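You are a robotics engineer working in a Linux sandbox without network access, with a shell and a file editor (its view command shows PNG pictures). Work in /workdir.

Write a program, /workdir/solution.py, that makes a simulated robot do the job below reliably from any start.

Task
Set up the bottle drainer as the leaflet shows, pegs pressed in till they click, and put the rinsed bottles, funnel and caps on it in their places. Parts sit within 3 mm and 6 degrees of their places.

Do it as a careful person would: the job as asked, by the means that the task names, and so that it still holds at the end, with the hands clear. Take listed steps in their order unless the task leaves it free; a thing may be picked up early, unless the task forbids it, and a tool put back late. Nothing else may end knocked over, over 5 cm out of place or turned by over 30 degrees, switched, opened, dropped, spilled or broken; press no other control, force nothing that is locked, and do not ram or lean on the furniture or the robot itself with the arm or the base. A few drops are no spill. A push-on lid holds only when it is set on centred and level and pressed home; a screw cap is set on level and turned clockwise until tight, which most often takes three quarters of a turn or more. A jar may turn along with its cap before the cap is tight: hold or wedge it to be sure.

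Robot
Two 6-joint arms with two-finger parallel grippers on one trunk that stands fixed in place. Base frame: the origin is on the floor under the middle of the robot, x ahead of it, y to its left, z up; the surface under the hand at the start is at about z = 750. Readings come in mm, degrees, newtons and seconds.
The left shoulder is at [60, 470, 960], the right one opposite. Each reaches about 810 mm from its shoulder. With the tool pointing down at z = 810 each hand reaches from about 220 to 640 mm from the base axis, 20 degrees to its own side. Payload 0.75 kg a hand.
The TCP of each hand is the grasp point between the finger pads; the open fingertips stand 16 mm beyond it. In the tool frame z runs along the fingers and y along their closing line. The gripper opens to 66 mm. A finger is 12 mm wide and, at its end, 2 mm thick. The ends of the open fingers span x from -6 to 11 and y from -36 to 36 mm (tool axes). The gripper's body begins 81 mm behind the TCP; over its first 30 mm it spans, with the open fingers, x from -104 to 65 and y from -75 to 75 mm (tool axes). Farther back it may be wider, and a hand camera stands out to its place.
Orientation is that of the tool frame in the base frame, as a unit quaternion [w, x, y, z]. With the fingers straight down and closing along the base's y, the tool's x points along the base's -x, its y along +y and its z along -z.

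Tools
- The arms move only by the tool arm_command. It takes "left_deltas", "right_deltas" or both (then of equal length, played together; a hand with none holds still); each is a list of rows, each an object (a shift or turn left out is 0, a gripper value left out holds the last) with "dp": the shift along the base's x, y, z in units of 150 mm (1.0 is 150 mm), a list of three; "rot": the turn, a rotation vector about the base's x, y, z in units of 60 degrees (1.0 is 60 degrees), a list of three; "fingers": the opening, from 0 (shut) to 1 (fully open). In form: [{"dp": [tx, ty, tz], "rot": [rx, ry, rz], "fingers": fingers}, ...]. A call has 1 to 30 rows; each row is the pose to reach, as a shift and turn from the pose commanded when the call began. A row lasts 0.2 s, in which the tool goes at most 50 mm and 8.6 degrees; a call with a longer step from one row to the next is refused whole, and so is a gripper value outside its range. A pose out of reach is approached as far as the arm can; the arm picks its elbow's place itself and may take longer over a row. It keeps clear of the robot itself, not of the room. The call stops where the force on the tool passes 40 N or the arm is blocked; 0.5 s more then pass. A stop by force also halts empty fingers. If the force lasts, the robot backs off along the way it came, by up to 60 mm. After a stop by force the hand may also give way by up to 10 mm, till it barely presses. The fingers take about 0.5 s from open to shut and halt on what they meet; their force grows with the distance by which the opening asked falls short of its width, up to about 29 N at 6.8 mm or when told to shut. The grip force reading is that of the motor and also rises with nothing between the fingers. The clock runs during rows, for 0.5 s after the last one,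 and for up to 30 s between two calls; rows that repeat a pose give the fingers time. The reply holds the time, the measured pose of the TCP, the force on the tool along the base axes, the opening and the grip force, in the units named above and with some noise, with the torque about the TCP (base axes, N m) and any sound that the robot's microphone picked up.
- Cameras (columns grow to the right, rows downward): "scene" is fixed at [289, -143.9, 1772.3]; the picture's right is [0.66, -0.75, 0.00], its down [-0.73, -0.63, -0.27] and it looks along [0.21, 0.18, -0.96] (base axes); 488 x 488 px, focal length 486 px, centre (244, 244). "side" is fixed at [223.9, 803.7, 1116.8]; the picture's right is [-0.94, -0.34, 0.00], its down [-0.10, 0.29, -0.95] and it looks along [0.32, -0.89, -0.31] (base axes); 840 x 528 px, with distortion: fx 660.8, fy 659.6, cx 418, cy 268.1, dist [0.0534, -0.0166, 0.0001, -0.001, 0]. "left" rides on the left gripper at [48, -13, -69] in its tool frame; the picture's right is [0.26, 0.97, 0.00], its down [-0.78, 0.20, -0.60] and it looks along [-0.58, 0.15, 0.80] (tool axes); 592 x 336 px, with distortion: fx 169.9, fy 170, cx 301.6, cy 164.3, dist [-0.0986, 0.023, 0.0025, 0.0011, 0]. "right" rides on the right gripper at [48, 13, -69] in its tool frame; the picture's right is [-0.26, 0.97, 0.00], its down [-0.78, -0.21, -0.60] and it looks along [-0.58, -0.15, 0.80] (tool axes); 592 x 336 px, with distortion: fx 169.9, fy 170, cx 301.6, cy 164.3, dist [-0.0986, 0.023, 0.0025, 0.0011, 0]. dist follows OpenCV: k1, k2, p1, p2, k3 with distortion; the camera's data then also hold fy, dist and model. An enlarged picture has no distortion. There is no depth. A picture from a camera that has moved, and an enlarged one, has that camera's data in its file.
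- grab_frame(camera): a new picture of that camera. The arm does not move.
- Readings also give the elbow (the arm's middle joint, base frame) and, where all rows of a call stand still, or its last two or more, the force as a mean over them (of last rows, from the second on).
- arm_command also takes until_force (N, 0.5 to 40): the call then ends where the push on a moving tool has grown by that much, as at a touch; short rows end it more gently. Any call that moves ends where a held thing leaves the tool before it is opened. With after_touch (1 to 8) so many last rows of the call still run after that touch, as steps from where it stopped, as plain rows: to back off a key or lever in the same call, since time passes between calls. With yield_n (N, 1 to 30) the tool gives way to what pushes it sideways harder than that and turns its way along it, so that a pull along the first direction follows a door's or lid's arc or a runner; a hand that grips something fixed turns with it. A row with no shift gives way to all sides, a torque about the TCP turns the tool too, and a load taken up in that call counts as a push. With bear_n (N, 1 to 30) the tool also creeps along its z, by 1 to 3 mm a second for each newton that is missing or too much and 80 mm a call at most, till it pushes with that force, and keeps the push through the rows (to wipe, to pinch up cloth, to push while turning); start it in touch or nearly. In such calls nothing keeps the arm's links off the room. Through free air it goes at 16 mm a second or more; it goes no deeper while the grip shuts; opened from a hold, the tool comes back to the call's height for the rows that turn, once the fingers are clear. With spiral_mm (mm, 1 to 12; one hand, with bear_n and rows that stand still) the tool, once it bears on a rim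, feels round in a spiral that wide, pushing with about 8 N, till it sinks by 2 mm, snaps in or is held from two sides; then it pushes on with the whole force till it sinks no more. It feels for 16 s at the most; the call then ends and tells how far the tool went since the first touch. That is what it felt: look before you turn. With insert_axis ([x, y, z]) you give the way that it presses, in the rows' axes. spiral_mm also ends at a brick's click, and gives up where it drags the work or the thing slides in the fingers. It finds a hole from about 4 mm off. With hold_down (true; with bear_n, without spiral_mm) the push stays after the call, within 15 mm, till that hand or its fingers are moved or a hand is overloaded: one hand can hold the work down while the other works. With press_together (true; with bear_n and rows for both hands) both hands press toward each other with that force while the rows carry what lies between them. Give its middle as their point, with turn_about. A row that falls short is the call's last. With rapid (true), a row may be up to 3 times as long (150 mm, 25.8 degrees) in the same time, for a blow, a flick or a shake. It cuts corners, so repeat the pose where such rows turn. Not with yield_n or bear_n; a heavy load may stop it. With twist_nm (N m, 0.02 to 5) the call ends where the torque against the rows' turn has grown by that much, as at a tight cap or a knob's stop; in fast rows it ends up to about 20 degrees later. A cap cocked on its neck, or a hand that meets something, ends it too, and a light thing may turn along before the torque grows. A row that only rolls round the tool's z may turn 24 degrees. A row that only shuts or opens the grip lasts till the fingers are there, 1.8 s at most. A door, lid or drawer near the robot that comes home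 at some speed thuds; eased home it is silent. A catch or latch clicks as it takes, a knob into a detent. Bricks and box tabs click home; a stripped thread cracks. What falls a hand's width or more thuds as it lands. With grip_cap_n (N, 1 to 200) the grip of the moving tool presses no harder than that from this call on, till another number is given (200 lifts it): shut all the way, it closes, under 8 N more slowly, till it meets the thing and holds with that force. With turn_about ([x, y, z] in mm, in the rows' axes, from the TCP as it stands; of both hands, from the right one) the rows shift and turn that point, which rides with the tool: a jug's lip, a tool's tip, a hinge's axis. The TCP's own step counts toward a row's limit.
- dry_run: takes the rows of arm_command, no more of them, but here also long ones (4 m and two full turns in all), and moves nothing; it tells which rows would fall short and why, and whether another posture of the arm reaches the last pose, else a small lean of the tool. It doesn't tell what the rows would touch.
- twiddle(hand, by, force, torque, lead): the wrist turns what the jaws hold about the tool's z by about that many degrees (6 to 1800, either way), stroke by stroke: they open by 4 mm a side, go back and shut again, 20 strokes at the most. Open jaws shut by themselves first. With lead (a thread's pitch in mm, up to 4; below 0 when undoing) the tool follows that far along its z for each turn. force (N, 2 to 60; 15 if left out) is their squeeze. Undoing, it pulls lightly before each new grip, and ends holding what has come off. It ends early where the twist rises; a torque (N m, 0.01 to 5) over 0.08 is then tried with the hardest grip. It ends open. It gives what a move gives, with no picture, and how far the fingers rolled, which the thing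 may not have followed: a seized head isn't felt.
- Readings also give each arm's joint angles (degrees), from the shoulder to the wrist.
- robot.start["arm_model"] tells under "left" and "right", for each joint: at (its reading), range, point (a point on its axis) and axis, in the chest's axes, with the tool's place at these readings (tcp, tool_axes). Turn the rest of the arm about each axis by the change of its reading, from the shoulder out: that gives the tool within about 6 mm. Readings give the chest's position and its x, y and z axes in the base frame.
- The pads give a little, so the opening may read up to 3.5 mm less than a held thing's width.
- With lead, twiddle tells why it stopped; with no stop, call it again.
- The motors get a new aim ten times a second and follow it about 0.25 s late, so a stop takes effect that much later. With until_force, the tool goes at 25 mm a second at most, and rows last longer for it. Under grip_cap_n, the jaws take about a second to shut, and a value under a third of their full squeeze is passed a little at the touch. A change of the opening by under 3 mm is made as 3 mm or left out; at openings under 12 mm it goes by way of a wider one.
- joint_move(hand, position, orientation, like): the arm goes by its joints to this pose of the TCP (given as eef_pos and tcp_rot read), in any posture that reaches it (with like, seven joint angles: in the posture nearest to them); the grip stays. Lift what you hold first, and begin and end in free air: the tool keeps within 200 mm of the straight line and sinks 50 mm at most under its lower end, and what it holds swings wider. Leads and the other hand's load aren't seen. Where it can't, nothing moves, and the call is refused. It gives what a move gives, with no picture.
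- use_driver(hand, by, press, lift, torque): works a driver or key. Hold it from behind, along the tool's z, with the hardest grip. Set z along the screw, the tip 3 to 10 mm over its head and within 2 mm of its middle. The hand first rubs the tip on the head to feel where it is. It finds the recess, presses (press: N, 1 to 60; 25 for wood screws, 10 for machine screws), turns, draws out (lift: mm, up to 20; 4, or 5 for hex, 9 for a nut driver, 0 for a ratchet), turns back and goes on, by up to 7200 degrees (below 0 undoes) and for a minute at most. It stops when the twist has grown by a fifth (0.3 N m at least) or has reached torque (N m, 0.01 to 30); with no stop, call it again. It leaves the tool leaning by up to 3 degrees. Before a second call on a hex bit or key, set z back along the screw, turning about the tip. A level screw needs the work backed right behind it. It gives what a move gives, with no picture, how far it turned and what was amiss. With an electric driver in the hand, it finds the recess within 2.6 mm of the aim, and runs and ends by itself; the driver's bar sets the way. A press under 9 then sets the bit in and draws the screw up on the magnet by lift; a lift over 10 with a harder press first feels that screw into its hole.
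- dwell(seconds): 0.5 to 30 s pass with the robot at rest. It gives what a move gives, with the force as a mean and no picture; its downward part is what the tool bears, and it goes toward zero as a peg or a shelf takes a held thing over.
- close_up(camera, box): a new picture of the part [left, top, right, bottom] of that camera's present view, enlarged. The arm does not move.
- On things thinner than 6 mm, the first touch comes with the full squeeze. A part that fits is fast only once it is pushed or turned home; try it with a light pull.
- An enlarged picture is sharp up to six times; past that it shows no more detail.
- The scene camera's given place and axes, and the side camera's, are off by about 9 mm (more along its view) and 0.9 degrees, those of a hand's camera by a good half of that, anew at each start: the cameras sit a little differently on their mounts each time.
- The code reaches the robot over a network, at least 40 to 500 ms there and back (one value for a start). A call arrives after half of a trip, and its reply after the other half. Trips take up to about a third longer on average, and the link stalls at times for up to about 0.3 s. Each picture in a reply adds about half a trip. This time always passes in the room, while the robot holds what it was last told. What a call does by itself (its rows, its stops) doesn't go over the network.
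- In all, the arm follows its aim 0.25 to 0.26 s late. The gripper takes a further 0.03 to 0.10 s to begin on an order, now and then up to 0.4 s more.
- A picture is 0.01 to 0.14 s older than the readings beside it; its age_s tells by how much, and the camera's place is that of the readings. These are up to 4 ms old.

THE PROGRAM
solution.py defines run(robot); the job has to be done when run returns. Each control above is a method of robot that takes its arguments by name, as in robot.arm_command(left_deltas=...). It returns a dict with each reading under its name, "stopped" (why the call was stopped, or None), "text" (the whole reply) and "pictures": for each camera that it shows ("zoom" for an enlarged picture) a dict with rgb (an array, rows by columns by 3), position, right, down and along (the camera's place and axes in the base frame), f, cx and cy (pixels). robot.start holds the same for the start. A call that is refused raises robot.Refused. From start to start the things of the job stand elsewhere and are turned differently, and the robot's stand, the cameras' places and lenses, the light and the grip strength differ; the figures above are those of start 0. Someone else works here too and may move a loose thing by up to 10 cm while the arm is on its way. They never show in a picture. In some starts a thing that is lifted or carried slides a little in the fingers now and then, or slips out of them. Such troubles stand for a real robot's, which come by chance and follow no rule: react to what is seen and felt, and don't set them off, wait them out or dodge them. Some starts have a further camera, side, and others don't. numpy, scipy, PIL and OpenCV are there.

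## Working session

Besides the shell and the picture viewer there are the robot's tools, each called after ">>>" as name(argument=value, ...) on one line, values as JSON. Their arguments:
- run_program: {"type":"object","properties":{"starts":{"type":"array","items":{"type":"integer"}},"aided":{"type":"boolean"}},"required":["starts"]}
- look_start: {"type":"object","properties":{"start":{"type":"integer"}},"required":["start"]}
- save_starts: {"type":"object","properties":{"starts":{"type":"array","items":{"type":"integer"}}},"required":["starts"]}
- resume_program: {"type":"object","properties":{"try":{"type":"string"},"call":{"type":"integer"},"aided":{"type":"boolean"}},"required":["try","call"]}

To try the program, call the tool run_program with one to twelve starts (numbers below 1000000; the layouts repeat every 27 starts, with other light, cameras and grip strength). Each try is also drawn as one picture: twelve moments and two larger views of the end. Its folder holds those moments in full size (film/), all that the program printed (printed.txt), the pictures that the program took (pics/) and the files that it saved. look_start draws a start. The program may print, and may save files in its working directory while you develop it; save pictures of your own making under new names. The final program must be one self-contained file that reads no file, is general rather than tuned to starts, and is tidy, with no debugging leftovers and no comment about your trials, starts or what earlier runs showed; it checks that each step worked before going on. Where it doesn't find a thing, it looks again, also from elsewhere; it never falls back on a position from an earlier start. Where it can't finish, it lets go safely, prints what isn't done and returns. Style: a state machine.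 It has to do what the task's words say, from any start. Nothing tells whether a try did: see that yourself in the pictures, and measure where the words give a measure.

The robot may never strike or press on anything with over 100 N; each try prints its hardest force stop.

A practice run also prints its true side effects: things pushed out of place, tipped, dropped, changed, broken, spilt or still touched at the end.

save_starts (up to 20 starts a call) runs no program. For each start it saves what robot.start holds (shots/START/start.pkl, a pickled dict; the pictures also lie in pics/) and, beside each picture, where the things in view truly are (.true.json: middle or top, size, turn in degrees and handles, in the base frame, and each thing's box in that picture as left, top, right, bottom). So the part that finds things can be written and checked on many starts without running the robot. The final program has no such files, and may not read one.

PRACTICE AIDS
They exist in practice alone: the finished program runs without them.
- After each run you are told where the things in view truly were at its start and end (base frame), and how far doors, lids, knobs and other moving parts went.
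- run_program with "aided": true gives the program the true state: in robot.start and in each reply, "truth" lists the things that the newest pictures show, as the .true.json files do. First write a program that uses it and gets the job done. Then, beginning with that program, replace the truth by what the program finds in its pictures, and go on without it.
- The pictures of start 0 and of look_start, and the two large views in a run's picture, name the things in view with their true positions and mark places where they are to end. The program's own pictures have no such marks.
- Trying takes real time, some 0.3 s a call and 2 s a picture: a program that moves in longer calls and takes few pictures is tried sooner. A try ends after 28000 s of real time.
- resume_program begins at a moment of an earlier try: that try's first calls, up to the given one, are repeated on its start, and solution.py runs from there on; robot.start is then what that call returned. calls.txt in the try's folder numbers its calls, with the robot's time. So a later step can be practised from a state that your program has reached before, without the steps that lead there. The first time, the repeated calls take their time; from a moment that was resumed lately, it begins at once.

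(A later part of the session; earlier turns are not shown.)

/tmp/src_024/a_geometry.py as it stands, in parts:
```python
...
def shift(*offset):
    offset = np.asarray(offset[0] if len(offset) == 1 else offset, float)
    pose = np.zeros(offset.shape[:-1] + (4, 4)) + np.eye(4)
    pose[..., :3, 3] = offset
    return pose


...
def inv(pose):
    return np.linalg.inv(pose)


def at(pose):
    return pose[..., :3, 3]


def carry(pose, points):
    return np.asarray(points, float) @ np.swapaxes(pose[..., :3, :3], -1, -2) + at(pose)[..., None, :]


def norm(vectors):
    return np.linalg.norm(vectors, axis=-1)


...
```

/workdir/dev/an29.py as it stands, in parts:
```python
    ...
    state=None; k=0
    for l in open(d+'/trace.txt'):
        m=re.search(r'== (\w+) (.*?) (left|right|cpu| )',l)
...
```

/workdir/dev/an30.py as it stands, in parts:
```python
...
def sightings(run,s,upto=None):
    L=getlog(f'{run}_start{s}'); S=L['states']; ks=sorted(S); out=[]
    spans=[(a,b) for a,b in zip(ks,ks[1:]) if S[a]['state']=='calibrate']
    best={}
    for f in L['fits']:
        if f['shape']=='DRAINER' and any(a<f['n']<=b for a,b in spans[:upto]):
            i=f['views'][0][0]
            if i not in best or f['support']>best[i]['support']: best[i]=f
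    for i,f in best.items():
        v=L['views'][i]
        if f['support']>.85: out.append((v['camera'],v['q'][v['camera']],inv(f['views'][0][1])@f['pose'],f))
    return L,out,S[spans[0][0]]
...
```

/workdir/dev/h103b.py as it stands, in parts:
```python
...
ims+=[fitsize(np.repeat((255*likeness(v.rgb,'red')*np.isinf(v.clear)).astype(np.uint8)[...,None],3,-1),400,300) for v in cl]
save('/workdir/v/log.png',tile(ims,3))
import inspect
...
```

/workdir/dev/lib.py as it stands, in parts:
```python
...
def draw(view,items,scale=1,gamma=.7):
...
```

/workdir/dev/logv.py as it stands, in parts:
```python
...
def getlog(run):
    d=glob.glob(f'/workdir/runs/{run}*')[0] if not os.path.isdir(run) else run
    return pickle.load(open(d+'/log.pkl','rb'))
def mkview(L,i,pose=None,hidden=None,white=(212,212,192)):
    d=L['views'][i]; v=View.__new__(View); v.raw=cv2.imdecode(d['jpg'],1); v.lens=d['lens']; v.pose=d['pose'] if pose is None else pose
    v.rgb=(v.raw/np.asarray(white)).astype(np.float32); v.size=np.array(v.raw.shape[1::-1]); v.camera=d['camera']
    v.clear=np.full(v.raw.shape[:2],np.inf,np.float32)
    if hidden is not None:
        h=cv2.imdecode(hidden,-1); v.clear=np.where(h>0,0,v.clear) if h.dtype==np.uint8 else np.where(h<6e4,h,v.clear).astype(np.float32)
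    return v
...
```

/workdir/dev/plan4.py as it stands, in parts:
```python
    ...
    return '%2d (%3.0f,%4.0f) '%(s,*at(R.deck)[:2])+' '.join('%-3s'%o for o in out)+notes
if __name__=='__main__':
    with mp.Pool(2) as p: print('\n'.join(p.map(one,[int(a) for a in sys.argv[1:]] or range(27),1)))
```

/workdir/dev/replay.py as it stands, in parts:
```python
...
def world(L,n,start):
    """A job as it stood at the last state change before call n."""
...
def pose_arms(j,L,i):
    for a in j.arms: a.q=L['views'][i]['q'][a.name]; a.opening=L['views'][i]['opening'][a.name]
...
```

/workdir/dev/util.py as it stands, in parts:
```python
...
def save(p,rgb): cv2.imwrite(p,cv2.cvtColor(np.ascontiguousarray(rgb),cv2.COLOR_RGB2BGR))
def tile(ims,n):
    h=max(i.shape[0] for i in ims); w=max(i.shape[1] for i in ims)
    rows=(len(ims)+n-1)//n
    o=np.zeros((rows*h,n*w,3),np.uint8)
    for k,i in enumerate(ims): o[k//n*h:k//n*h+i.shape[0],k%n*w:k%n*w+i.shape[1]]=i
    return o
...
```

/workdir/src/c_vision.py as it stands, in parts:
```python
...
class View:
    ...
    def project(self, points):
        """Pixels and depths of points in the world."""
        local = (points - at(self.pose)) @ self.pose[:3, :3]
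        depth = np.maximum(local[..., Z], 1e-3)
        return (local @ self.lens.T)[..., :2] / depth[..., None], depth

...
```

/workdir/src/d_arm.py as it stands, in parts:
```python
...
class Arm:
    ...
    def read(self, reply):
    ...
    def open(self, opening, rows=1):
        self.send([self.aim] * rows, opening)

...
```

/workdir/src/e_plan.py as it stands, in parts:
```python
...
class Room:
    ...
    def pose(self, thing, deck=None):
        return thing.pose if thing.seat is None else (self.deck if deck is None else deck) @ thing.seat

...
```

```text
truly, at the end (base frame, mm): bottle drainer middle [553.0, -108.0, 762.0], turned -93.0 degrees; cap rail middle [483.0, -105.0, 776.0], turned -93.0 degrees; rinsed pink bottle middle [615.0, -28.0, 845.0], turned -94.0 degrees; rinsed cap middle [485.0, -62.0, 787.0], turned -76.0 degrees; rinsed green bottle middle [606.0, -192.0, 844.0], turned -95.0 degrees; rinsed cap middle [488.0, -17.0, 787.0], turned -76.0 degrees; rinsed orange bottle middle [548.0, -26.0, 826.0], turned -93.0 degrees; rinsed cap middle [526.0, -210.0, 784.0], turned 57.0 degrees; rinsed purple bottle middle [256.0, 180.0, 15.0], turned -137.0 degrees; rinsed cap middle [458.0, -452.0, 763.0], turned -88.0 degrees; rinsed yellow bottle middle [540.0, -189.0, 826.0], turned -95.0 degrees; rinsed cap middle [459.0, -500.0, 763.0], turned -88.0 degrees; small funnel middle [611.0, -110.0, 803.0], turned -120.0 degrees; long peg middle [614.0, -29.0, 830.0], turned 13.0 degrees; long peg middle [610.0, -110.0, 830.0], turned -33.0 degrees; long peg middle [607.0, -192.0, 830.0], turned 42.0 degrees
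SUMMARY done 14/18; 113 redo middle long peg [2.46 1.07] | 331 redo green bottle [0.78 4.73] | 352 redo green bottle [1.31 4.79] | 376 redo green bottle [1.64 4.36] | 455 DROP purple bottle | 455 hand_over purple bottle: the left arm did not get there: INJECTED drop | 504 seek purple bottle: the purple bottle is not to be seen | 553 seek purple bottle: the purple bottle is not to be seen | 600 seek purple bottle: the purple bottle is not to be seen | 649 seek purple bottle: the purple bottle is not to be seen | 696 seek purple bottle: the purple bottle is not to be seen | 745 seek purple bottle: the purple bottle is not to be seen | 792 seek purple bottle: the purple bottle is not to be seen | 920 redo cap 1 [2.94 0.46] | 940 redo cap 1 [4.1  0.26] | 996 DROP cap 3 | 996 align cap 3: the right arm did not get there: INJECTED drop | 1037 fetch cap 3: no hand can bring the cap 3 to its place | 1065 fetch cap 3: no hand can bring the cap 3 to its place | 1113 seek cap 3: the cap 3 is not to be seen | 1161 fetch cap 3: no hand can bring the cap 3 to its place | 1189 fetch cap 3: no hand can bring the cap 3 to its place | 1217 fetch cap 3: no hand can bring the cap 3 to its place | 1245 fetch cap 3: no hand can bring the cap 3 to its place | 1273 fetch cap 4: no hand can bring the cap 4 to its place | 1301 fetch cap 4: no hand can bring the cap 4 to its place | 1329 fetch cap 4: no hand can bring the cap 4 to its place | 1357 fetch cap 4: no hand can bring the cap 4 to its place | 1385 fetch cap 4: n

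start 100: the program ran to its end; ended at 2495 s after 1460 calls; force stops 0; side effects: none; picture: runs/026_start100/film.png
truly, at the start (base frame, mm): bottle drainer middle [599.0, -36.0, 762.0], turned -89.0 degrees; cap rail middle [473.0, -344.0, 768.0], turned -93.0 degrees; rinsed pink bottle middle [612.0, 323.0, 771.0], turned -87.0 degrees; rinsed cap middle [412.0, -245.0, 763.0], turned -93.0 degrees; rinsed green bottle middle [616.0, 248.0, 771.0], turned -87.0 degrees; rinsed cap middle [426.0, -297.0, 763.0], turned -101.0 degrees; rinsed orange bottle middle [461.0, 240.0, 769.0], turned -87.0 degrees; rinsed cap middle [408.0, -341.0, 763.0], turned -93.0 degrees; rinsed purple bottle middle [465.0, 165.0, 769.0], turned -87.0 degrees; rinsed cap middle [405.0, -389.0, 763.0], turned -93.0 degrees; rinsed yellow bottle middle [457.0, 315.0, 769.0], turned -87.0 degrees; rinsed cap middle [403.0, -437.0, 763.0], turned -93.0 degrees; small funnel middle [627.0, 175.0, 787.0], turned -87.0 degrees; long peg middle [540.0, -247.0, 830.0], turned -93.0 degrees; long peg middle [538.0, -287.0, 830.0], turned -93.0 degrees; long peg middle [536.0, -327.0, 830.0], turned -93.0 degrees
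truly, at the end (base frame, mm): bottle drainer middle [563.0, -41.0, 762.0], turned -90.0 degrees; cap rail middle [493.0, -39.0, 776.0], turned -90.0 degrees; rinsed pink bottle middle [622.0, 41.0, 845.0], turned 89.0 degrees; rinsed cap middle [494.0, 50.0, 787.0], turned -153.0 degrees; rinsed green bottle middle [620.0, -122.0, 845.0], turned -93.0 degrees; rinsed cap middle [494.0, -40.0, 787.0], turned -129.0 degrees; rinsed orange bottle middle [556.0, 42.0, 827.0], turned 88.0 degrees; rinsed cap middle [494.0, -82.0, 787.0], turned -125.0 degrees; rinsed purple bottle middle [554.0, -41.0, 826.0], turned -95.0 degrees; rinsed cap middle [493.0, -127.0, 787.0], turned 58.0 degrees; rinsed yellow bottle middle [457.0, 315.0, 769.0], turned -87.0 degrees; rinsed cap middle [407.0, -436.0, 763.0], turned -93.0 degrees; small funnel middle [557.0, 182.0, 787.0], turned -83.0 degrees; long peg middle [621.0, 41.0, 830.0], turned -164.0 degrees; long peg middle [621.0, -41.0, 830.0], turned 13.0 degrees; long peg middle [620.0, -123.0, 830.0], turned 13.0 degrees
SUMMARY done 14/18; 161 press right long peg: the right long peg did not snap in | 228 DROP left short peg | 228 align left short peg: the right arm did not get there: INJECTED drop | 274 seek left short peg: the left short peg is not to be seen | 306 fetch left short peg: no hand can bring the left short peg to its place | 322 fetch left short peg: no hand can bring the left short peg to its place | 342 fetch left short peg: no hand can bring the left short peg to its place | 407 fetch middle short peg: no hand can bring the middle short peg to its place | 439 fetch middle short peg: no hand can bring the middle short peg to its place | 455 fetch middle short peg: no hand can bring the middle short peg to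 its place | 475 fetch middle short peg: no hand can bring the middle short peg to its place | 529 fetch right short peg: the right short peg is not where it was | 551 fetch right short peg: there is no free way for the right arm | 578 fetch right short peg: no hand can bring the right short peg to its place | 622 seek right short peg: the right short peg is not to be seen | 669 seek right short peg: the right short peg is not to be seen | 714 seek right short peg: the right short peg is not to be seen | 731 fetch right short peg: no hand can bring the right short peg to its place | 775 seek right short peg: the right short peg is not to be seen | 1115 set_down cap 2: the cap 2 did not go down into its place | 1147 set_down cap 2: the cap 2 did not go down into its place | 1201 set_down cap 2:

start 103: the program ran to its end; ended at 2261 s after 1256 calls; force stops 0; side effects: dry green on the floor; picture: runs/026_start103/film.png
truly, at the start (base frame, mm): bottle drainer middle [557.0, -48.0, 762.0], turned -88.0 degrees; cap rail middle [477.0, -338.0, 768.0], turned -85.0 degrees; rinsed pink bottle middle [604.0, 309.0, 771.0], turned -91.0 degrees; rinsed cap middle [403.0, -247.0, 763.0], turned -85.0 degrees; rinsed green bottle middle [603.0, 234.0, 771.0], turned -91.0 degrees; rinsed cap middle [407.0, -295.0, 763.0], turned -85.0 degrees; rinsed orange bottle middle [448.0, 236.0, 769.0], turned -91.0 degrees; rinsed cap middle [411.0, -343.0, 763.0], turned -85.0 degrees; rinsed purple bottle middle [447.0, 161.0, 769.0], turned -91.0 degrees; rinsed cap middle [415.0, -391.0, 763.0], turned -85.0 degrees; rinsed yellow bottle middle [449.0, 311.0, 769.0], turned -91.0 degrees; rinsed cap middle [419.0, -439.0, 763.0], turned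 -85.0 degrees; small funnel middle [609.0, 160.0, 787.0], turned -91.0 degrees; long peg middle [531.0, -233.0, 830.0], turned -85.0 degrees; long peg middle [534.0, -273.0, 830.0], turned -85.0 degrees; long peg middle [537.0, -312.0, 830.0], turned -85.0 degrees
truly, at the end (base frame, mm): bottle drainer middle [521.0, -53.0, 762.0], turned -89.0 degrees; cap rail middle [451.0, -55.0, 776.0], turned -89.0 degrees; rinsed pink bottle middle [577.0, 30.0, 845.0], turned 90.0 degrees; rinsed cap middle [449.0, 32.0, 787.0], turned -156.0 degrees; rinsed green bottle middle [364.0, -252.0, 17.0], turned -123.0 degrees; rinsed cap middle [450.0, -10.0, 787.0], turned -160.0 degrees; rinsed orange bottle middle [510.0, 28.0, 827.0], turned 89.0 degrees; rinsed cap middle [451.0, -53.0, 787.0], turned -172.0 degrees; rinsed purple bottle middle [513.0, -52.0, 827.0], turned -87.0 degrees; rinsed cap middle [452.0, -98.0, 787.0], turned 172.0 degrees; rinsed yellow bottle middle [514.0, -136.0, 826.0], turned -89.0 degrees; rinsed cap middle [452.0, -143.0, 787.0], turned -172.0 degrees; small funnel middle [469.0, 210.0, 773.0], turned 96.0 degrees; long peg middle [577.0, 30.0, 830.0], turned 5.0 degrees; long peg middle [579.0, -52.0, 830.0], turned -16.0 degrees; long peg middle [580.0, -134.0, 830.0], turned 32.0 degrees
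SUMMARY done 16/18; 82 redo left long peg [3.08 1.35] | 107 DROP middle long peg | 107 align middle long peg: the right arm did not get there: INJECTED drop | 203 fetch cap rail: the cap rail is not where it was | 221 DROP cap rail | 221 align cap rail: the right arm did not get there: INJECTED drop | 311 press middle short peg: the middle short peg did not snap in | 367 DROP funnel | 367 relay funnel: the left arm did not get there: INJECTED drop | 386 fetch funnel: no hand can bring the funnel to its place | 402 fetch funnel: no hand can bring the funnel to its place | 418 fetch funnel: no hand can bring the funnel to its place | 434 fetch funnel: no hand can bring the funnel to its place | 450 fetch funnel: no hand can bring the funnel to its place | 466 fetch funnel: no hand can bring the funnel to its place | 482 fetch funnel: no hand can bring the funnel to its place | 511 DROP green bottle | 511 align green bottle: the right arm did not get there: INJECTED drop | 561 seek green bottle: the green bottle is not to be seen | 608 seek green bottle: the green bottle is not to be seen | 654 seek green bottle: the green bottle is not to be seen | 701 seek green bottle: the green bottle is not to be seen | 747 seek green bottle: the green bottle is not to be seen | 793 seek green bottle: the green bottle is not to be seen | 839 seek green bottle: the green bottle is not to be seen | 858 DROP pink bottle | 858 align pink bottle: the left arm did not get there: INJECTED drop | 913 DROP purple bottl

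start 63: the program ran to its end; ended at 1204 s after 679 calls; force stops 0; side effects: none; picture: runs/026_start63/film.png
truly, at the start (base frame, mm): bottle drainer middle [424.0, -36.0, 762.0], turned -91.0 degrees; cap rail middle [328.0, -346.0, 768.0], turned -87.0 degrees; rinsed pink bottle middle [454.0, 314.0, 771.0], turned -90.0 degrees; rinsed cap middle [459.0, -374.0, 759.0], turned -19.0 degrees; rinsed green bottle middle [454.0, 239.0, 771.0], turned -90.0 degrees; rinsed cap middle [260.0, -301.0, 763.0], turned -87.0 degrees; rinsed orange bottle middle [299.0, 240.0, 769.0], turned -90.0 degrees; rinsed cap middle [232.0, -245.0, 763.0], turned -24.0 degrees; rinsed purple bottle middle [298.0, 165.0, 769.0], turned -90.0 degrees; rinsed cap middle [264.0, -397.0, 763.0], turned -87.0 degrees; rinsed yellow bottle middle [299.0, 315.0, 769.0], turned -90.0 degrees; rinsed cap middle [266.0, -445.0, 763.0], turned -87.0 degrees; small funnel middle [461.0, 165.0, 787.0], turned -90.0 degrees; long peg middle [385.0, -243.0, 830.0], turned -87.0 degrees; long peg middle [387.0, -283.0, 830.0], turned -87.0 degrees; long peg middle [389.0, -323.0, 830.0], turned -87.0 degrees
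truly, at the end (base frame, mm): bottle drainer middle [426.0, -36.0, 762.0], turned -91.0 degrees; cap rail middle [356.0, -34.0, 776.0], turned -91.0 degrees; rinsed pink bottle middle [454.0, 314.0, 771.0], turned -90.0 degrees; rinsed cap middle [459.0, -374.0, 759.0], turned -19.0 degrees; rinsed green bottle middle [454.0, 239.0, 771.0], turned -90.0 degrees; rinsed cap middle [258.0, -301.0, 763.0], turned -88.0 degrees; rinsed orange bottle middle [299.0, 240.0, 769.0], turned -90.0 degrees; rinsed cap middle [231.0, -244.0, 763.0], turned -24.0 degrees; rinsed purple bottle middle [298.0, 165.0, 769.0], turned -90.0 degrees; rinsed cap middle [262.0, -396.0, 763.0], turned -88.0 degrees; rinsed yellow bottle middle [299.0, 315.0, 769.0], turned -90.0 degrees; rinsed cap middle [264.0, -444.0, 763.0], turned -88.0 degrees; small funnel middle [461.0, 165.0, 787.0], turned -90.0 degrees; long peg middle [485.0, 45.0, 830.0], turned -32.0 degrees; long peg middle [426.0, -255.0, 771.0], turned 108.0 degrees; long peg middle [387.0, -324.0, 830.0], turned -88.0 degrees
SUMMARY done 4/18; 69 DROP middle long peg | 69 align middle long peg: the right arm did not get there: INJECTED drop | 88 fetch middle long peg: no hand can bring the middle long peg to its place | 104 fetch middle long peg: no hand can bring the middle long peg to its place | 120 fetch middle long peg: no hand can bring the middle long peg to its place | 136 fetch middle long peg: no hand can bring the middle long peg to its place | 152 fetch middle long peg: no hand can bring the middle long peg to its place | 168 fetch middle long peg: no hand can bring the middle long peg to its place | 184 fetch middle long peg: no hand can bring the middle long peg to its place | 200 fetch right long peg: no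 hand can bring the right long peg to its place | 216 fetch right long peg: no hand can bring the right long peg to its place | 232 fetch right long peg: no hand can bring the right long peg to its place | 248 fetch right long peg: no hand can bring the right long peg to its place | 264 fetch right long peg: no hand can bring the right long peg to its place | 280 fetch right long peg: no hand can bring the right long peg to its place | 296 fetch right long peg: no hand can bring the right long peg to its place | 312 fetch right long peg: no hand can bring the right long peg to its place | 350 fetch left short peg: the left short peg is not where it was | 364 fetch left short peg: the left short peg is not where it was | 404 seek left short peg: the left short peg is not to be seen | 446 seek left shor

start 71: the program ran to its end; ended at 1189 s after 826 calls; force stops 0; side effects: none; picture: runs/026_start71/film.png
truly, at the start (base frame, mm): bottle drainer middle [501.0, -48.0, 762.0], turned -91.0 degrees; cap rail middle [398.0, -340.0, 768.0], turned -90.0 degrees; rinsed pink bottle middle [522.0, 315.0, 771.0], turned -92.0 degrees; rinsed cap middle [313.0, -256.0, 763.0], turned -5.0 degrees; rinsed green bottle middle [520.0, 240.0, 771.0], turned -92.0 degrees; rinsed cap middle [510.0, -280.0, 759.0], turned 114.0 degrees; rinsed orange bottle middle [365.0, 245.0, 769.0], turned -92.0 degrees; rinsed cap middle [511.0, -417.0, 759.0], turned -129.0 degrees; rinsed purple bottle middle [362.0, 170.0, 769.0], turned -92.0 degrees; rinsed cap middle [329.0, -322.0, 763.0], turned -65.0 degrees; rinsed yellow bottle middle [367.0, 320.0, 769.0], turned -92.0 degrees; rinsed cap middle [332.0, -436.0, 763.0], turned -90.0 degrees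; small funnel middle [525.0, 166.0, 787.0], turned -92.0 degrees; long peg middle [460.0, -240.0, 830.0], turned -90.0 degrees; long peg middle [460.0, -280.0, 830.0], turned -90.0 degrees; long peg middle [460.0, -320.0, 830.0], turned -90.0 degrees
truly, at the end (base frame, mm): bottle drainer middle [502.0, -47.0, 762.0], turned -91.0 degrees; cap rail middle [432.0, -47.0, 776.0], turned -91.0 degrees; rinsed pink bottle middle [561.0, 35.0, 845.0], turned 89.0 degrees; rinsed cap middle [434.0, 40.0, 787.0], turned -126.0 degrees; rinsed green bottle middle [559.0, -130.0, 845.0], turned -95.0 degrees; rinsed cap middle [433.0, -4.0, 787.0], turned 127.0 degrees; rinsed orange bottle middle [495.0, 36.0, 827.0], turned 91.0 degrees; rinsed cap middle [432.0, -92.0, 787.0], turned -114.0 degrees; rinsed purple bottle middle [493.0, -47.0, 826.0], turned -90.0 degrees; rinsed cap middle [432.0, -49.0, 787.0], turned -171.0 degrees; rinsed yellow bottle middle [493.0, -129.0, 826.0], turned -92.0 degrees; rinsed cap middle [430.0, -134.0, 787.0], turned -168.0 degrees; small funnel middle [559.0, -48.0, 803.0], turned -108.0 degrees; long peg middle [561.0, 34.0, 830.0], turned -31.0 degrees; long peg middle [560.0, -48.0, 830.0], turned -32.0 degrees; long peg middle [559.0, -130.0, 830.0], turned -46.0 degrees
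SUMMARY done 18/18; 84 redo left long peg [2.46 1.05] | 122 redo middle long peg [2.22 0.96] | 166 redo right long peg [5.98 2.58] | 290 DROP funnel | 290 relay funnel: the left arm did not get there: INJECTED drop | 308 fetch funnel: no hand can bring the funnel to its place | 376 DROP green bottle | 376 hand_over green bottle: the left arm did not get there: INJECTED drop | 439 redo green bottle [1.43 4.  ] | 758 redo cap 5 [2.77 0.38] | 781 redo cap 5 [2.27 0.55]

start 81: the program ran to its end; ended at 1514 s after 933 calls; force stops 0; side effects: none; picture: runs/026_start81/film.png
truly, at the start (base frame, mm): bottle drainer middle [557.0, 4.0, 762.0], turned -94.0 degrees; cap rail middle [478.0, -284.0, 768.0], turned -86.0 degrees; rinsed pink bottle middle [613.0, 357.0, 771.0], turned -89.0 degrees; rinsed cap middle [420.0, -185.0, 763.0], turned -108.0 degrees; rinsed green bottle middle [613.0, 282.0, 771.0], turned -89.0 degrees; rinsed cap middle [401.0, -259.0, 763.0], turned -147.0 degrees; rinsed orange bottle middle [458.0, 281.0, 769.0], turned -89.0 degrees; rinsed cap middle [609.0, -331.0, 759.0], turned -34.0 degrees; rinsed purple bottle middle [459.0, 206.0, 769.0], turned -89.0 degrees; rinsed cap middle [415.0, -336.0, 763.0], turned -86.0 degrees; rinsed yellow bottle middle [458.0, 356.0, 769.0], turned -89.0 degrees; rinsed cap middle [419.0, -384.0, 763.0], turned -86.0 degrees; small funnel middle [622.0, 209.0, 787.0], turned -89.0 degrees; long peg middle [532.0, -179.0, 830.0], turned -86.0 degrees; long peg middle [535.0, -219.0, 830.0], turned -86.0 degrees; long peg middle [538.0, -259.0, 830.0], turned -86.0 degrees
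truly, at the end (base frame, mm): bottle drainer middle [522.0, 2.0, 762.0], turned -96.0 degrees; cap rail middle [452.0, 9.0, 776.0], turned -95.0 degrees; rinsed pink bottle middle [587.0, 78.0, 845.0], turned 84.0 degrees; rinsed cap middle [460.0, 97.0, 787.0], turned -140.0 degrees; rinsed green bottle middle [572.0, -84.0, 844.0], turned -97.0 degrees; rinsed cap middle [457.0, 53.0, 787.0], turned 162.0 degrees; rinsed orange bottle middle [522.0, 84.0, 826.0], turned 83.0 degrees; rinsed cap middle [451.0, 9.0, 787.0], turned 6.0 degrees; rinsed purple bottle middle [459.0, 206.0, 769.0], turned -89.0 degrees; rinsed cap middle [448.0, -34.0, 787.0], turned 53.0 degrees; rinsed yellow bottle middle [458.0, 356.0, 769.0], turned -89.0 degrees; rinsed cap middle [444.0, -78.0, 787.0], turned -120.0 degrees; small funnel middle [579.0, -4.0, 803.0], turned -40.0 degrees; long peg middle [588.0, 78.0, 830.0], turned 118.0 degrees; long peg middle [580.0, -3.0, 830.0], turned 36.0 degrees; long peg middle [572.0, -85.0, 830.0], turned 162.0 degrees
SUMMARY done 14/18; 91 redo left long peg [2.88 1.24] | 140 DROP right long peg | 140 align right long peg: the right arm did not get there: INJECTED drop | 227 DROP left short peg | 227 align left short peg: the right arm did not get there: INJECTED drop | 246 fetch left short peg: no hand can bring the left short peg to its place | 262 fetch left short peg: no hand can bring the left short peg to its place | 278 fetch left short peg: no hand can bring the left short peg to its place | 294 fetch left short peg: no hand can bring the left short peg to its place | 310 fetch left short peg: no hand can bring the left short peg to its place | 327 fetch left short peg: no hand can bring the left short peg to its place | 369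 fetch middle short peg: no hand can bring the middle short peg to its place | 386 fetch middle short peg: no hand can bring the middle short peg to its place | 403 fetch middle short peg: no hand can bring the middle short peg to its place | 420 fetch middle short peg: no hand can bring the middle short peg to its place | 437 fetch middle short peg: no hand can bring the middle short peg to its place | 453 fetch middle short peg: no hand can bring the middle short peg to its place | 469 fetch middle short peg: no hand can bring the middle short peg to its place | 485 fetch middle short peg: no hand can bring the middle short peg to its place | 501 fetch right short peg: no hand can bring the right short peg to its place | 517 fetch right short peg: no hand can bring the right sho

start 92: the program ran to its end; ended at 2289 s after 1390 calls; force stops 8, the hardest at 47 N; side effects: none; picture: runs/026_start92/film.png
truly, at the start (base frame, mm): bottle drainer middle [497.0, -40.0, 762.0], turned -86.0 degrees; cap rail middle [443.0, -342.0, 768.0], turned -88.0 degrees; rinsed pink bottle middle [571.0, 322.0, 771.0], turned -91.0 degrees; rinsed cap middle [373.0, -248.0, 763.0], turned -88.0 degrees; rinsed green bottle middle [570.0, 247.0, 771.0], turned -91.0 degrees; rinsed cap middle [375.0, -296.0, 763.0], turned -88.0 degrees; rinsed orange bottle middle [415.0, 249.0, 769.0], turned -91.0 degrees; rinsed cap middle [377.0, -344.0, 763.0], turned -88.0 degrees; rinsed purple bottle middle [414.0, 174.0, 769.0], turned -91.0 degrees; rinsed cap middle [379.0, -392.0, 763.0], turned -88.0 degrees; rinsed yellow bottle middle [416.0, 324.0, 769.0], turned -91.0 degrees; rinsed cap middle [381.0, -440.0, 763.0], turned -88.0 degrees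; small funnel middle [577.0, 173.0, 787.0], turned -91.0 degrees; long peg middle [501.0, -239.0, 830.0], turned -88.0 degrees; long peg middle [503.0, -279.0, 830.0], turned -88.0 degrees; long peg middle [504.0, -319.0, 830.0], turned -88.0 degrees
truly, at the end (base frame, mm): bottle drainer middle [498.0, -39.0, 762.0], turned -86.0 degrees; cap rail middle [428.0, -43.0, 776.0], turned -86.0 degrees; rinsed pink bottle middle [551.0, 47.0, 844.0], turned 94.0 degrees; rinsed cap middle [348.0, -60.0, 759.0], turned -83.0 degrees; rinsed green bottle middle [570.0, 247.0, 771.0], turned -91.0 degrees; rinsed cap middle [422.0, 45.0, 787.0], turned -144.0 degrees; rinsed orange bottle middle [484.0, 43.0, 826.0], turned 93.0 degrees; rinsed cap middle [425.0, 2.0, 787.0], turned -159.0 degrees; rinsed purple bottle middle [489.0, -40.0, 826.0], turned -85.0 degrees; rinsed cap middle [387.0, -385.0, 763.0], turned -84.0 degrees; rinsed yellow bottle middle [496.0, -123.0, 826.0], turned -87.0 degrees; rinsed cap middle [394.0, -432.0, 763.0], turned -87.0 degrees; small funnel middle [556.0, -36.0, 803.0], turned 82.0 degrees; long peg middle [550.0, 46.0, 830.0], turned 5.0 degrees; long peg middle [555.0, -35.0, 830.0], turned 18.0 degrees; long peg middle [649.0, -168.0, 770.0], turned 63.0 degrees
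SUMMARY done 13/18; 56 press left long peg: the left long peg did not snap in | 113 redo middle long peg [4.14 1.8 ] | 135 DROP right long peg | 135 align right long peg: the right arm did not get there: INJECTED drop | 155 fetch right long peg: no hand can bring the right long peg to its place | 171 fetch right long peg: no hand can bring the right long peg to its place | 187 fetch right long peg: no hand can bring the right long peg to its place | 203 fetch right long peg: no hand can bring the right long peg to its place | 231 fetch right long peg: no hand can bring the right long peg to its place | 247 fetch right long peg: no hand can bring the right long peg to its place | 275 fetch right long peg: no hand can bring the right long peg to its place | 504 redo purple bottle [2.23 2.5 ] | 571 DROP yellow bottle | 571 hand_over yellow bottle: the left arm did not get there: INJECTED drop | 587 fetch yellow bottle: the yellow bottle is not where it was | 648 DROP cap 1 | 648 align cap 1: the right arm did not get there: INJECTED drop | 704 set_down cap 1: the right arm cannot go straight there | 820 set_down cap 3: the right arm did not get there: stopped in row 4 (right hand): the force on the tool passed its limit at 40 N (the readings are from after the stop); the commanded pose is now the measured one | 886 set_down cap 3: the right arm did not get there: stopped in row 2 (right hand): the force on the tool passed its limit at 42 N (the readings are from after the stop); the commanded pose

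start 101: the program ran to its end; ended at 2118 s after 1177 calls; force stops 0; side effects: none; picture: runs/026_start101/film.png
truly, at the start (base frame, mm): bottle drainer middle [519.0, -100.0, 762.0], turned -87.0 degrees; cap rail middle [448.0, -390.0, 768.0], turned -90.0 degrees; rinsed pink bottle middle [551.0, 266.0, 771.0], turned -92.0 degrees; rinsed cap middle [559.0, -315.0, 759.0], turned -156.0 degrees; rinsed green bottle middle [549.0, 191.0, 771.0], turned -92.0 degrees; rinsed cap middle [338.0, -233.0, 759.0], turned -149.0 degrees; rinsed orange bottle middle [394.0, 195.0, 769.0], turned -92.0 degrees; rinsed cap middle [393.0, -425.0, 763.0], turned 83.0 degrees; rinsed purple bottle middle [392.0, 120.0, 769.0], turned -92.0 degrees; rinsed cap middle [365.0, -337.0, 763.0], turned 34.0 degrees; rinsed yellow bottle middle [396.0, 270.0, 769.0], turned -92.0 degrees; rinsed cap middle [382.0, -486.0, 763.0], turned -90.0 degrees; small funnel middle [554.0, 117.0, 787.0], turned -92.0 degrees; long peg middle [510.0, -290.0, 830.0], turned -90.0 degrees; long peg middle [510.0, -330.0, 830.0], turned -90.0 degrees; long peg middle [510.0, -370.0, 830.0], turned -90.0 degrees
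truly, at the end (base frame, mm): bottle drainer middle [520.0, -100.0, 762.0], turned -87.0 degrees; cap rail middle [450.0, -103.0, 776.0], turned -87.0 degrees; rinsed pink bottle middle [573.0, -15.0, 845.0], turned -87.0 degrees; rinsed cap middle [490.0, -165.0, 779.0], turned 160.0 degrees; rinsed green bottle middle [549.0, 191.0, 771.0], turned -91.0 degrees; rinsed cap middle [446.0, -15.0, 787.0], turned -100.0 degrees; rinsed orange bottle middle [507.0, -18.0, 826.0], turned -87.0 degrees; rinsed cap middle [394.0, -425.0, 763.0], turned 83.0 degrees; rinsed purple bottle middle [512.0, -100.0, 826.0], turned -86.0 degrees; rinsed cap middle [366.0, -337.0, 763.0], turned 33.0 degrees; rinsed yellow bottle middle [515.0, -182.0, 826.0], turned -83.0 degrees; rinsed cap middle [382.0, -486.0, 763.0], turned -90.0 degrees; small funnel middle [555.0, 117.0, 787.0], turned -91.0 degrees; long peg middle [573.0, -15.0, 830.0], turned 16.0 degrees; long peg middle [553.0, -282.0, 770.0], turned 144.0 degrees; long peg middle [511.0, -370.0, 830.0], turned -90.0 degrees
SUMMARY done 10/18; 75 redo left long peg [5.44 2.35] | 99 DROP middle long peg | 99 align middle long peg: the right arm did not get there: INJECTED drop | 119 fetch middle long peg: no hand can bring the middle long peg to its place | 137 fetch middle long peg: no hand can bring the middle long peg to its place | 155 fetch middle long peg: no hand can bring the middle long peg to its place | 173 fetch middle long peg: no hand can bring the middle long peg to its place | 191 fetch middle long peg: no hand can bring the middle long peg to its place | 209 fetch middle long peg: no hand can bring the middle long peg to its place | 227 fetch middle long peg: no hand can bring the middle long peg to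 its place | 245 fetch right long peg: no hand can bring the right long peg to its place | 263 fetch right long peg: no hand can bring the right long peg to its place | 281 fetch right long peg: no hand can bring the right long peg to its place | 299 fetch right long peg: no hand can bring the right long peg to its place | 317 fetch right long peg: no hand can bring the right long peg to its place | 335 fetch right long peg: no hand can bring the right long peg to its place | 353 fetch right long peg: no hand can bring the right long peg to its place | 371 fetch right long peg: no hand can bring the right long peg to its place | 653 DROP yellow bottle | 653 hand_over yellow bottle: the left arm did not get there: INJECTED drop | 747 DROP cap 2 | 747 align cap 2: the right arm did not get there: INJECTED d

start 104: the program ran to its end; ended at 2965 s after 1450 calls; force stops 0; side effects: none; picture: runs/026_start104/film.png
truly, at the start (base frame, mm): bottle drainer middle [401.0, -101.0, 762.0], turned -90.0 degrees; cap rail middle [339.0, -390.0, 768.0], turned -91.0 degrees; rinsed pink bottle middle [462.0, 252.0, 771.0], turned -90.0 degrees; rinsed cap middle [275.0, -293.0, 763.0], turned -91.0 degrees; rinsed green bottle middle [462.0, 177.0, 771.0], turned -90.0 degrees; rinsed cap middle [274.0, -341.0, 763.0], turned -91.0 degrees; rinsed orange bottle middle [307.0, 177.0, 769.0], turned -90.0 degrees; rinsed cap middle [290.0, -416.0, 763.0], turned -180.0 degrees; rinsed purple bottle middle [307.0, 102.0, 769.0], turned -90.0 degrees; rinsed cap middle [257.0, -244.0, 759.0], turned 103.0 degrees; rinsed yellow bottle middle [307.0, 252.0, 769.0], turned -90.0 degrees; rinsed cap middle [272.0, -485.0, 763.0], turned -91.0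 degrees; small funnel middle [470.0, 103.0, 787.0], turned -90.0 degrees; long peg middle [403.0, -291.0, 830.0], turned -91.0 degrees; long peg middle [402.0, -331.0, 830.0], turned -91.0 degrees; long peg middle [402.0, -371.0, 830.0], turned -91.0 degrees
truly, at the end (base frame, mm): bottle drainer middle [401.0, -101.0, 762.0], turned -90.0 degrees; cap rail middle [331.0, -101.0, 776.0], turned 90.0 degrees; rinsed pink bottle middle [459.0, -19.0, 845.0], turned 89.0 degrees; rinsed cap middle [331.0, -144.0, 787.0], turned -64.0 degrees; rinsed green bottle middle [457.0, -183.0, 845.0], turned -91.0 degrees; rinsed cap middle [329.0, -190.0, 787.0], turned 135.0 degrees; rinsed orange bottle middle [392.0, -19.0, 826.0], turned 89.0 degrees; rinsed cap middle [287.0, -419.0, 763.0], turned 180.0 degrees; rinsed purple bottle middle [393.0, -100.0, 826.0], turned -90.0 degrees; rinsed cap middle [331.0, -14.0, 787.0], turned -166.0 degrees; rinsed yellow bottle middle [392.0, -183.0, 827.0], turned -90.0 degrees; rinsed cap middle [269.0, -489.0, 763.0], turned -91.0 degrees; small funnel middle [458.0, -101.0, 803.0], turned -9.0 degrees; long peg middle [459.0, -19.0, 830.0], turned 59.0 degrees; long peg middle [459.0, -101.0, 830.0], turned 59.0 degrees; long peg middle [459.0, -183.0, 830.0], turned 43.0 degrees
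SUMMARY done 16/18; 62 redo left long peg [2.86 1.25] | 103 redo middle long peg [2.57 1.13] | 146 redo right long peg [3.07 1.32] | 275 redo right short peg [2.6  1.55] | 300 DROP funnel | 300 align funnel: the right arm did not get there: INJECTED drop | 582 DROP cap 2 | 582 align cap 2: the right arm did not get there: INJECTED drop | 634 seek cap 2: the cap 2 is not to be seen | 682 seek cap 2: the cap 2 is not to be seen | 730 seek cap 2: the cap 2 is not to be seen | 778 seek cap 2: the cap 2 is not to be seen | 826 seek cap 2: the cap 2 is not to be seen | 874 seek cap 2: the cap 2 is not to be seen | 922 seek cap 2: the cap 2 is not to be seen | 970 seek cap 3: the cap 3 is not to be seen | 1018 seek cap 3: the cap 3 is not to be seen | 1066 seek cap 3: the cap 3 is not to be seen | 1114 seek cap 3: the cap 3 is not to be seen | 1162 seek cap 3: the cap 3 is not to be seen | 1210 seek cap 3: the cap 3 is not to be seen | 1258 seek cap 3: the cap 3 is not to be seen | 1306 seek cap 3: the cap 3 is not to be seen | 1354 seek cap 4: the cap 4 is not to be seen | 1368 fetch cap 4: the cap 4 is not where it was | 1380 fetch cap 4: the cap 4 is not where it was
```

```bash
cd /workdir/dev; export OMP_NUM_THREADS=1 OPENBLAS_NUM_THREADS=1; cat > drops.py <<'E'
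"""python drops.py RUN: what became of each injected drop"""
from replay import *
import re
for d in sorted(glob.glob(f'/workdir/runs/{sys.argv[1]}_start*')):
    L=getlog(d); T=open(d+'/trace.txt').read().split('\n'); s=int(d.split('start')[1])
    for i,l in enumerate(T):
        m=re.match(r'\[(\d+) \d+\] TROUBLE (\w+) (.*) the \w+ arm did not get there: INJECTED',l)
        if not m: continue
        n,name=int(m[1]),m[3]; st=L['states'][max(k for k in L['states'] if k<=n)]; D=st['deck']
        kind='long peg' if 'long' in name else 'rinsed cap' if re.match(r'cap \d',name) else name
        after=[v for v in L['views'] if n<v['n']<n+14]; before=[t for v in L['views'] if v['n']<n for t in v['truth'] or []]
        c=[t for v in after for t in v['truth'] or [] if kind in t['name'] and not any(norm(np.array(t['centre'])-b['centre'])<6 and b['name']==t['name'] for b in before)]
        call=[c for c in L['calls'] if c['n']<n][-1]
        tr=[]; ok=''
        for k in T[i+1:]:
            if 'TROUBLE' in k and name in k: tr.append(k.split(name,1)[1].replace(name,'').strip()[:28])
            if '== check '+name in k: ok='OK'; break
        print(s,n,m[2],name,'->',(at(inv(D)@shift(c[-1]['centre'])).round(),'tilt',c[-1]['tilt']) if c else '?',ok,{t:tr.count(t) for t in tr})
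E
python drops.py 026
```

```text
100 228 align left short peg -> ? OK {'the  is not to be seen': 1, 'no hand can bring the  to it': 3}
101 99 align middle long peg -> (array([  21., -177.,   -0.]), 'tilt', 104)  {'no hand can bring the  to it': 7}
101 653 hand_over yellow bottle -> (array([-118.,  374.,   -2.]), 'tilt', 90) OK {}
101 747 align cap 2 -> (array([-37., -58.,   8.]), 'tilt', 180)  {'no hand can bring the  to it': 2, 'the  is not to be seen': 5}
103 107 align middle long peg -> (array([-46.,  39.,   4.]), 'tilt', 90) OK {}
103 221 align cap rail -> (array([-49.,  31.,  16.]), 'tilt', 7) OK {}
103 367 relay funnel -> (array([-47., 270.,   2.]), 'tilt', 108)  {'no hand can bring the  to it': 7}
103 511 align green bottle -> (array([-157., -191., -754.]), 'tilt', 90)  {'the  is not to be seen': 7}
103 858 align pink bottle -> (array([ 94., 362.,   0.]), 'tilt', 90) OK {}
103 913 relay purple bottle -> (array([ 61., 264.,  -2.]), 'tilt', 90) OK {}
104 300 align funnel -> (array([ 91., 225.,  16.]), 'tilt', 0) OK {}
104 582 align cap 2 -> (array([-62., -35.,  22.]), 'tilt', 31)  {'the  is not to be seen': 7}
63 69 align middle long peg -> (array([  16., -216.,    0.]), 'tilt', 104)  {'no hand can bring the  to it': 7}
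63 502 align middle short peg -> ? OK {'the  is not where it was': 2, 'the  is not to be seen': 1}
71 290 relay funnel -> (array([ -6., 217.,   2.]), 'tilt', 108) OK {'no hand can bring the  to it': 1}
71 376 hand_over green bottle -> ? OK {}
81 140 align right long peg -> (array([-10., -88.,   6.]), 'tilt', 92) OK {}
81 227 align left short peg -> ? OK {'no hand can bring the  to it': 6}
83 88 align middle long peg -> (array([  33., -153.,  -14.]), 'tilt', 92)  {'no hand can bring the  to it': 7}
83 768 align cap 3 -> (array([ -63., -154.,  -12.]), 'tilt', 180)  {'the right arm did not get th': 2, 'the fingers did not close on': 1}
83 939 align cap 4 -> (array([ 25., -42.,   8.]), 'tilt', 180)  {'the  is not to be seen': 2, 'no hand can bring the  to it': 1}
86 88 align middle long peg -> (array([123.,  55.,  -0.]), 'tilt', 103)  {'no hand can bring the  to it': 7}
88 345 align pink bottle -> (array([ 52., 256.,   0.]), 'tilt', 90) OK {}
92 135 align right long peg -> (array([ 139., -142.,   -0.]), 'tilt', 103)  {'no hand can bring the  to it': 7}
92 571 hand_over yellow bottle -> (array([-80., 340.,  -2.]), 'tilt', 90) OK {'the  is not where it was': 1}
92 648 align cap 1 -> (array([-129., -132.,  -12.]), 'tilt', 180) OK {'the right arm cannot go stra': 1}
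96 455 hand_over purple bottle -> (array([-307.,  273., -756.]), 'tilt', 90)  {'the  is not to be seen': 7}
96 996 align cap 3 -> (array([ -22., -106.,   14.]), 'tilt', 87)  {'no hand can bring the  to it': 6, 'the  is not to be seen': 1}
```

```bash
cd /workdir/dev; export OMP_NUM_THREADS=1 OPENBLAS_NUM_THREADS=1; cat > d1.py <<'E'
from replay import *
def fallen(s,n,run='026'):
    """world at the first fetch after call n"""
    L=getlog(f'{run}_start{s}'); k=min(k for k,v in L['states'].items() if k>n and v['state']=='fetch'); j=world(L,k+1,s); j.L=L; j.k=k
    for t in j.room.things: t.relayed,t.fallen=L['states'][k]['flags'][t.name]
    i=max(i for i,v in enumerate(L['views']) if v['n']<=k); pose_arms(j,L,i); j.last=i
    return j
CASES=[(101,99),(63,69),(83,88),(86,88),(92,135),(81,227),(100,228),(103,367),(71,290),(101,747),(96,996),(83,939)]
if __name__=='__main__':
    ims=[]
    for s,n in CASES:
        j=fallen(s,n); t=j.thing; v=mkview(j.L,j.last-2)
        print(s,n,j.k,t.name,(carry(inv(j.room.deck)@t.pose,[t.shape.middle])).round(),t.pose[:3,Z].round(2),v.camera)
        u=v.project(carry(t.pose,[t.shape.middle]))[0][0]; im=draw(v,[(t.shape,t.pose,(255,0,0))],1.5); c=(u*1.5).astype(int); c=np.clip(c,[185,150],np.array(im.shape[1::-1])-[185,150])
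        im=np.ascontiguousarray(im[c[1]-150:c[1]+150,c[0]-185:c[0]+185]); cv2.putText(im,f'{s} {t.name}',(3,14),0,.5,(255,255,0),1); ims.append(im)
    save('/workdir/v/log.png',tile(ims,4))
E
python d1.py
```

```text
101 99 383 cap rail [[ -88. -287.   -2.]] [ 0. -0.  1.] scene
63 69 323 cap rail [[ -90. -313.   -2.]] [-0. -0.  1.] scene
83 88 341 cap rail [[ -52. -300.   -2.]] [-0. -0.  1.] scene
86 88 341 cap rail [[ -53. -292.   -2.]] [-0.  0.  1.] scene
92 135 286 cap rail [[ -74. -297.   -2.]] [0. 0. 1.] scene
81 227 339 left short peg [[  56. -338.   42.]] [0. 0. 1.] scene
100 228 353 left short peg [[ -24. -367.   42.]] [0. 0. 1.] scene
103 367 493 green bottle [[ 89. 286.   1.]] [-1.    0.03  0.  ] scene
71 290 324 funnel [[  2. 221.   2.]] [ 0.77  0.57 -0.31] sceneTraceback (most recent call last):
  File "/workdir/dev/d1.py", line 12, in <module>
    j=fallen(s,n); t=j.thing; v=mkview(j.L,j.last-2)
  File "/workdir/dev/d1.py", line 4, in fallen
    L=getlog(f'{run}_start{s}'); k=min(k for k,v in L['states'].items() if k>n and v['state']=='fetch'); j=world(L,k+1,s); j.L=L; j.k=k
                                   ~~~^^^^^^^^^^^^^^^^^^^^^^^^^^^^^^^^^^^^^^^^^^^^^^^^^^^^^^^^^^^^^^^^^
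ValueError: min() iterable argument is empty
```

View /workdir/v/log.png

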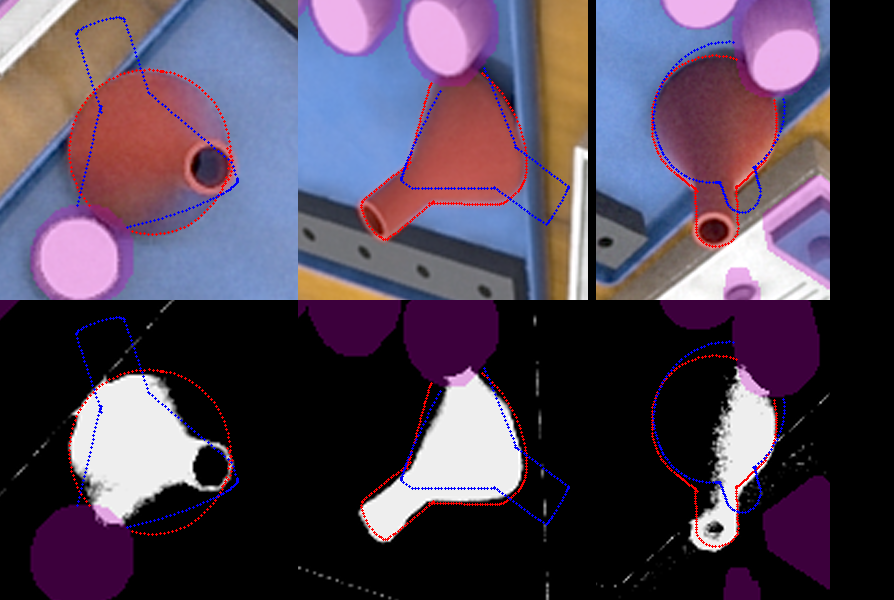

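```bash
cd /workdir/dev; export OMP_NUM_THREADS=1 OPENBLAS_NUM_THREADS=1; python - <<'E'
s=open('d1.py').read()
s=s.replace("k=min(k for k,v in L['states'].items() if k>n and v['state']=='fetch')","k=min(int(m) for m in re.findall(r'\\[(\\d+) \\d+\\] == fetch',open(glob.glob(f'/workdir/runs/{run}_start{s}')[0]+'/trace.txt').read()) if int(m)>n)").replace("from replay import *","from replay import *\nimport re")
open('d1.py','w').write(s)
E
python d1.py
```

```text
101 99 119 middle long peg [[  24. -183.   -1.]] [ 0.96  0.14 -0.24] scene
63 69 88 middle long peg [[   7. -219.   -0.]] [ 0.97 -0.04 -0.25] scene
83 88 106 middle long peg [[  31. -151.  -13.]] [ 0.97 -0.24 -0.03] scene
86 88 106 middle long peg [[125.  51.  -0.]] [ 0.52  0.82 -0.23] scene
92 135 155 right long peg [[ 144. -138.   -2.]] [ 0.81 -0.55 -0.21] scene
81 227 246 left short peg [[ 172. -145.  -14.]] [ 0.71  0.71 -0.04] scene
100 228 306 left short peg [[-26.  36. -11.]] [ 0.64 -0.03 -0.76] scene
103 367 386 funnel [[-46. 265.   2.]] [-0.95  0.05 -0.31] scene
71 290 308 funnel [[  2. 221.   2.]] [ 0.77  0.57 -0.31] scene
101 747 791 cap 2 [[ 126. -296.   -4.]] [-0.49 -0.01 -0.87] scene
96 996 1037 cap 3 [[ 178. -374.   -7.]] [ 1. -0.  0.] scene
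83 939 1034 cap 4 [[ 156. -278.   49.]] [1.   0.01 0.05] scene
```

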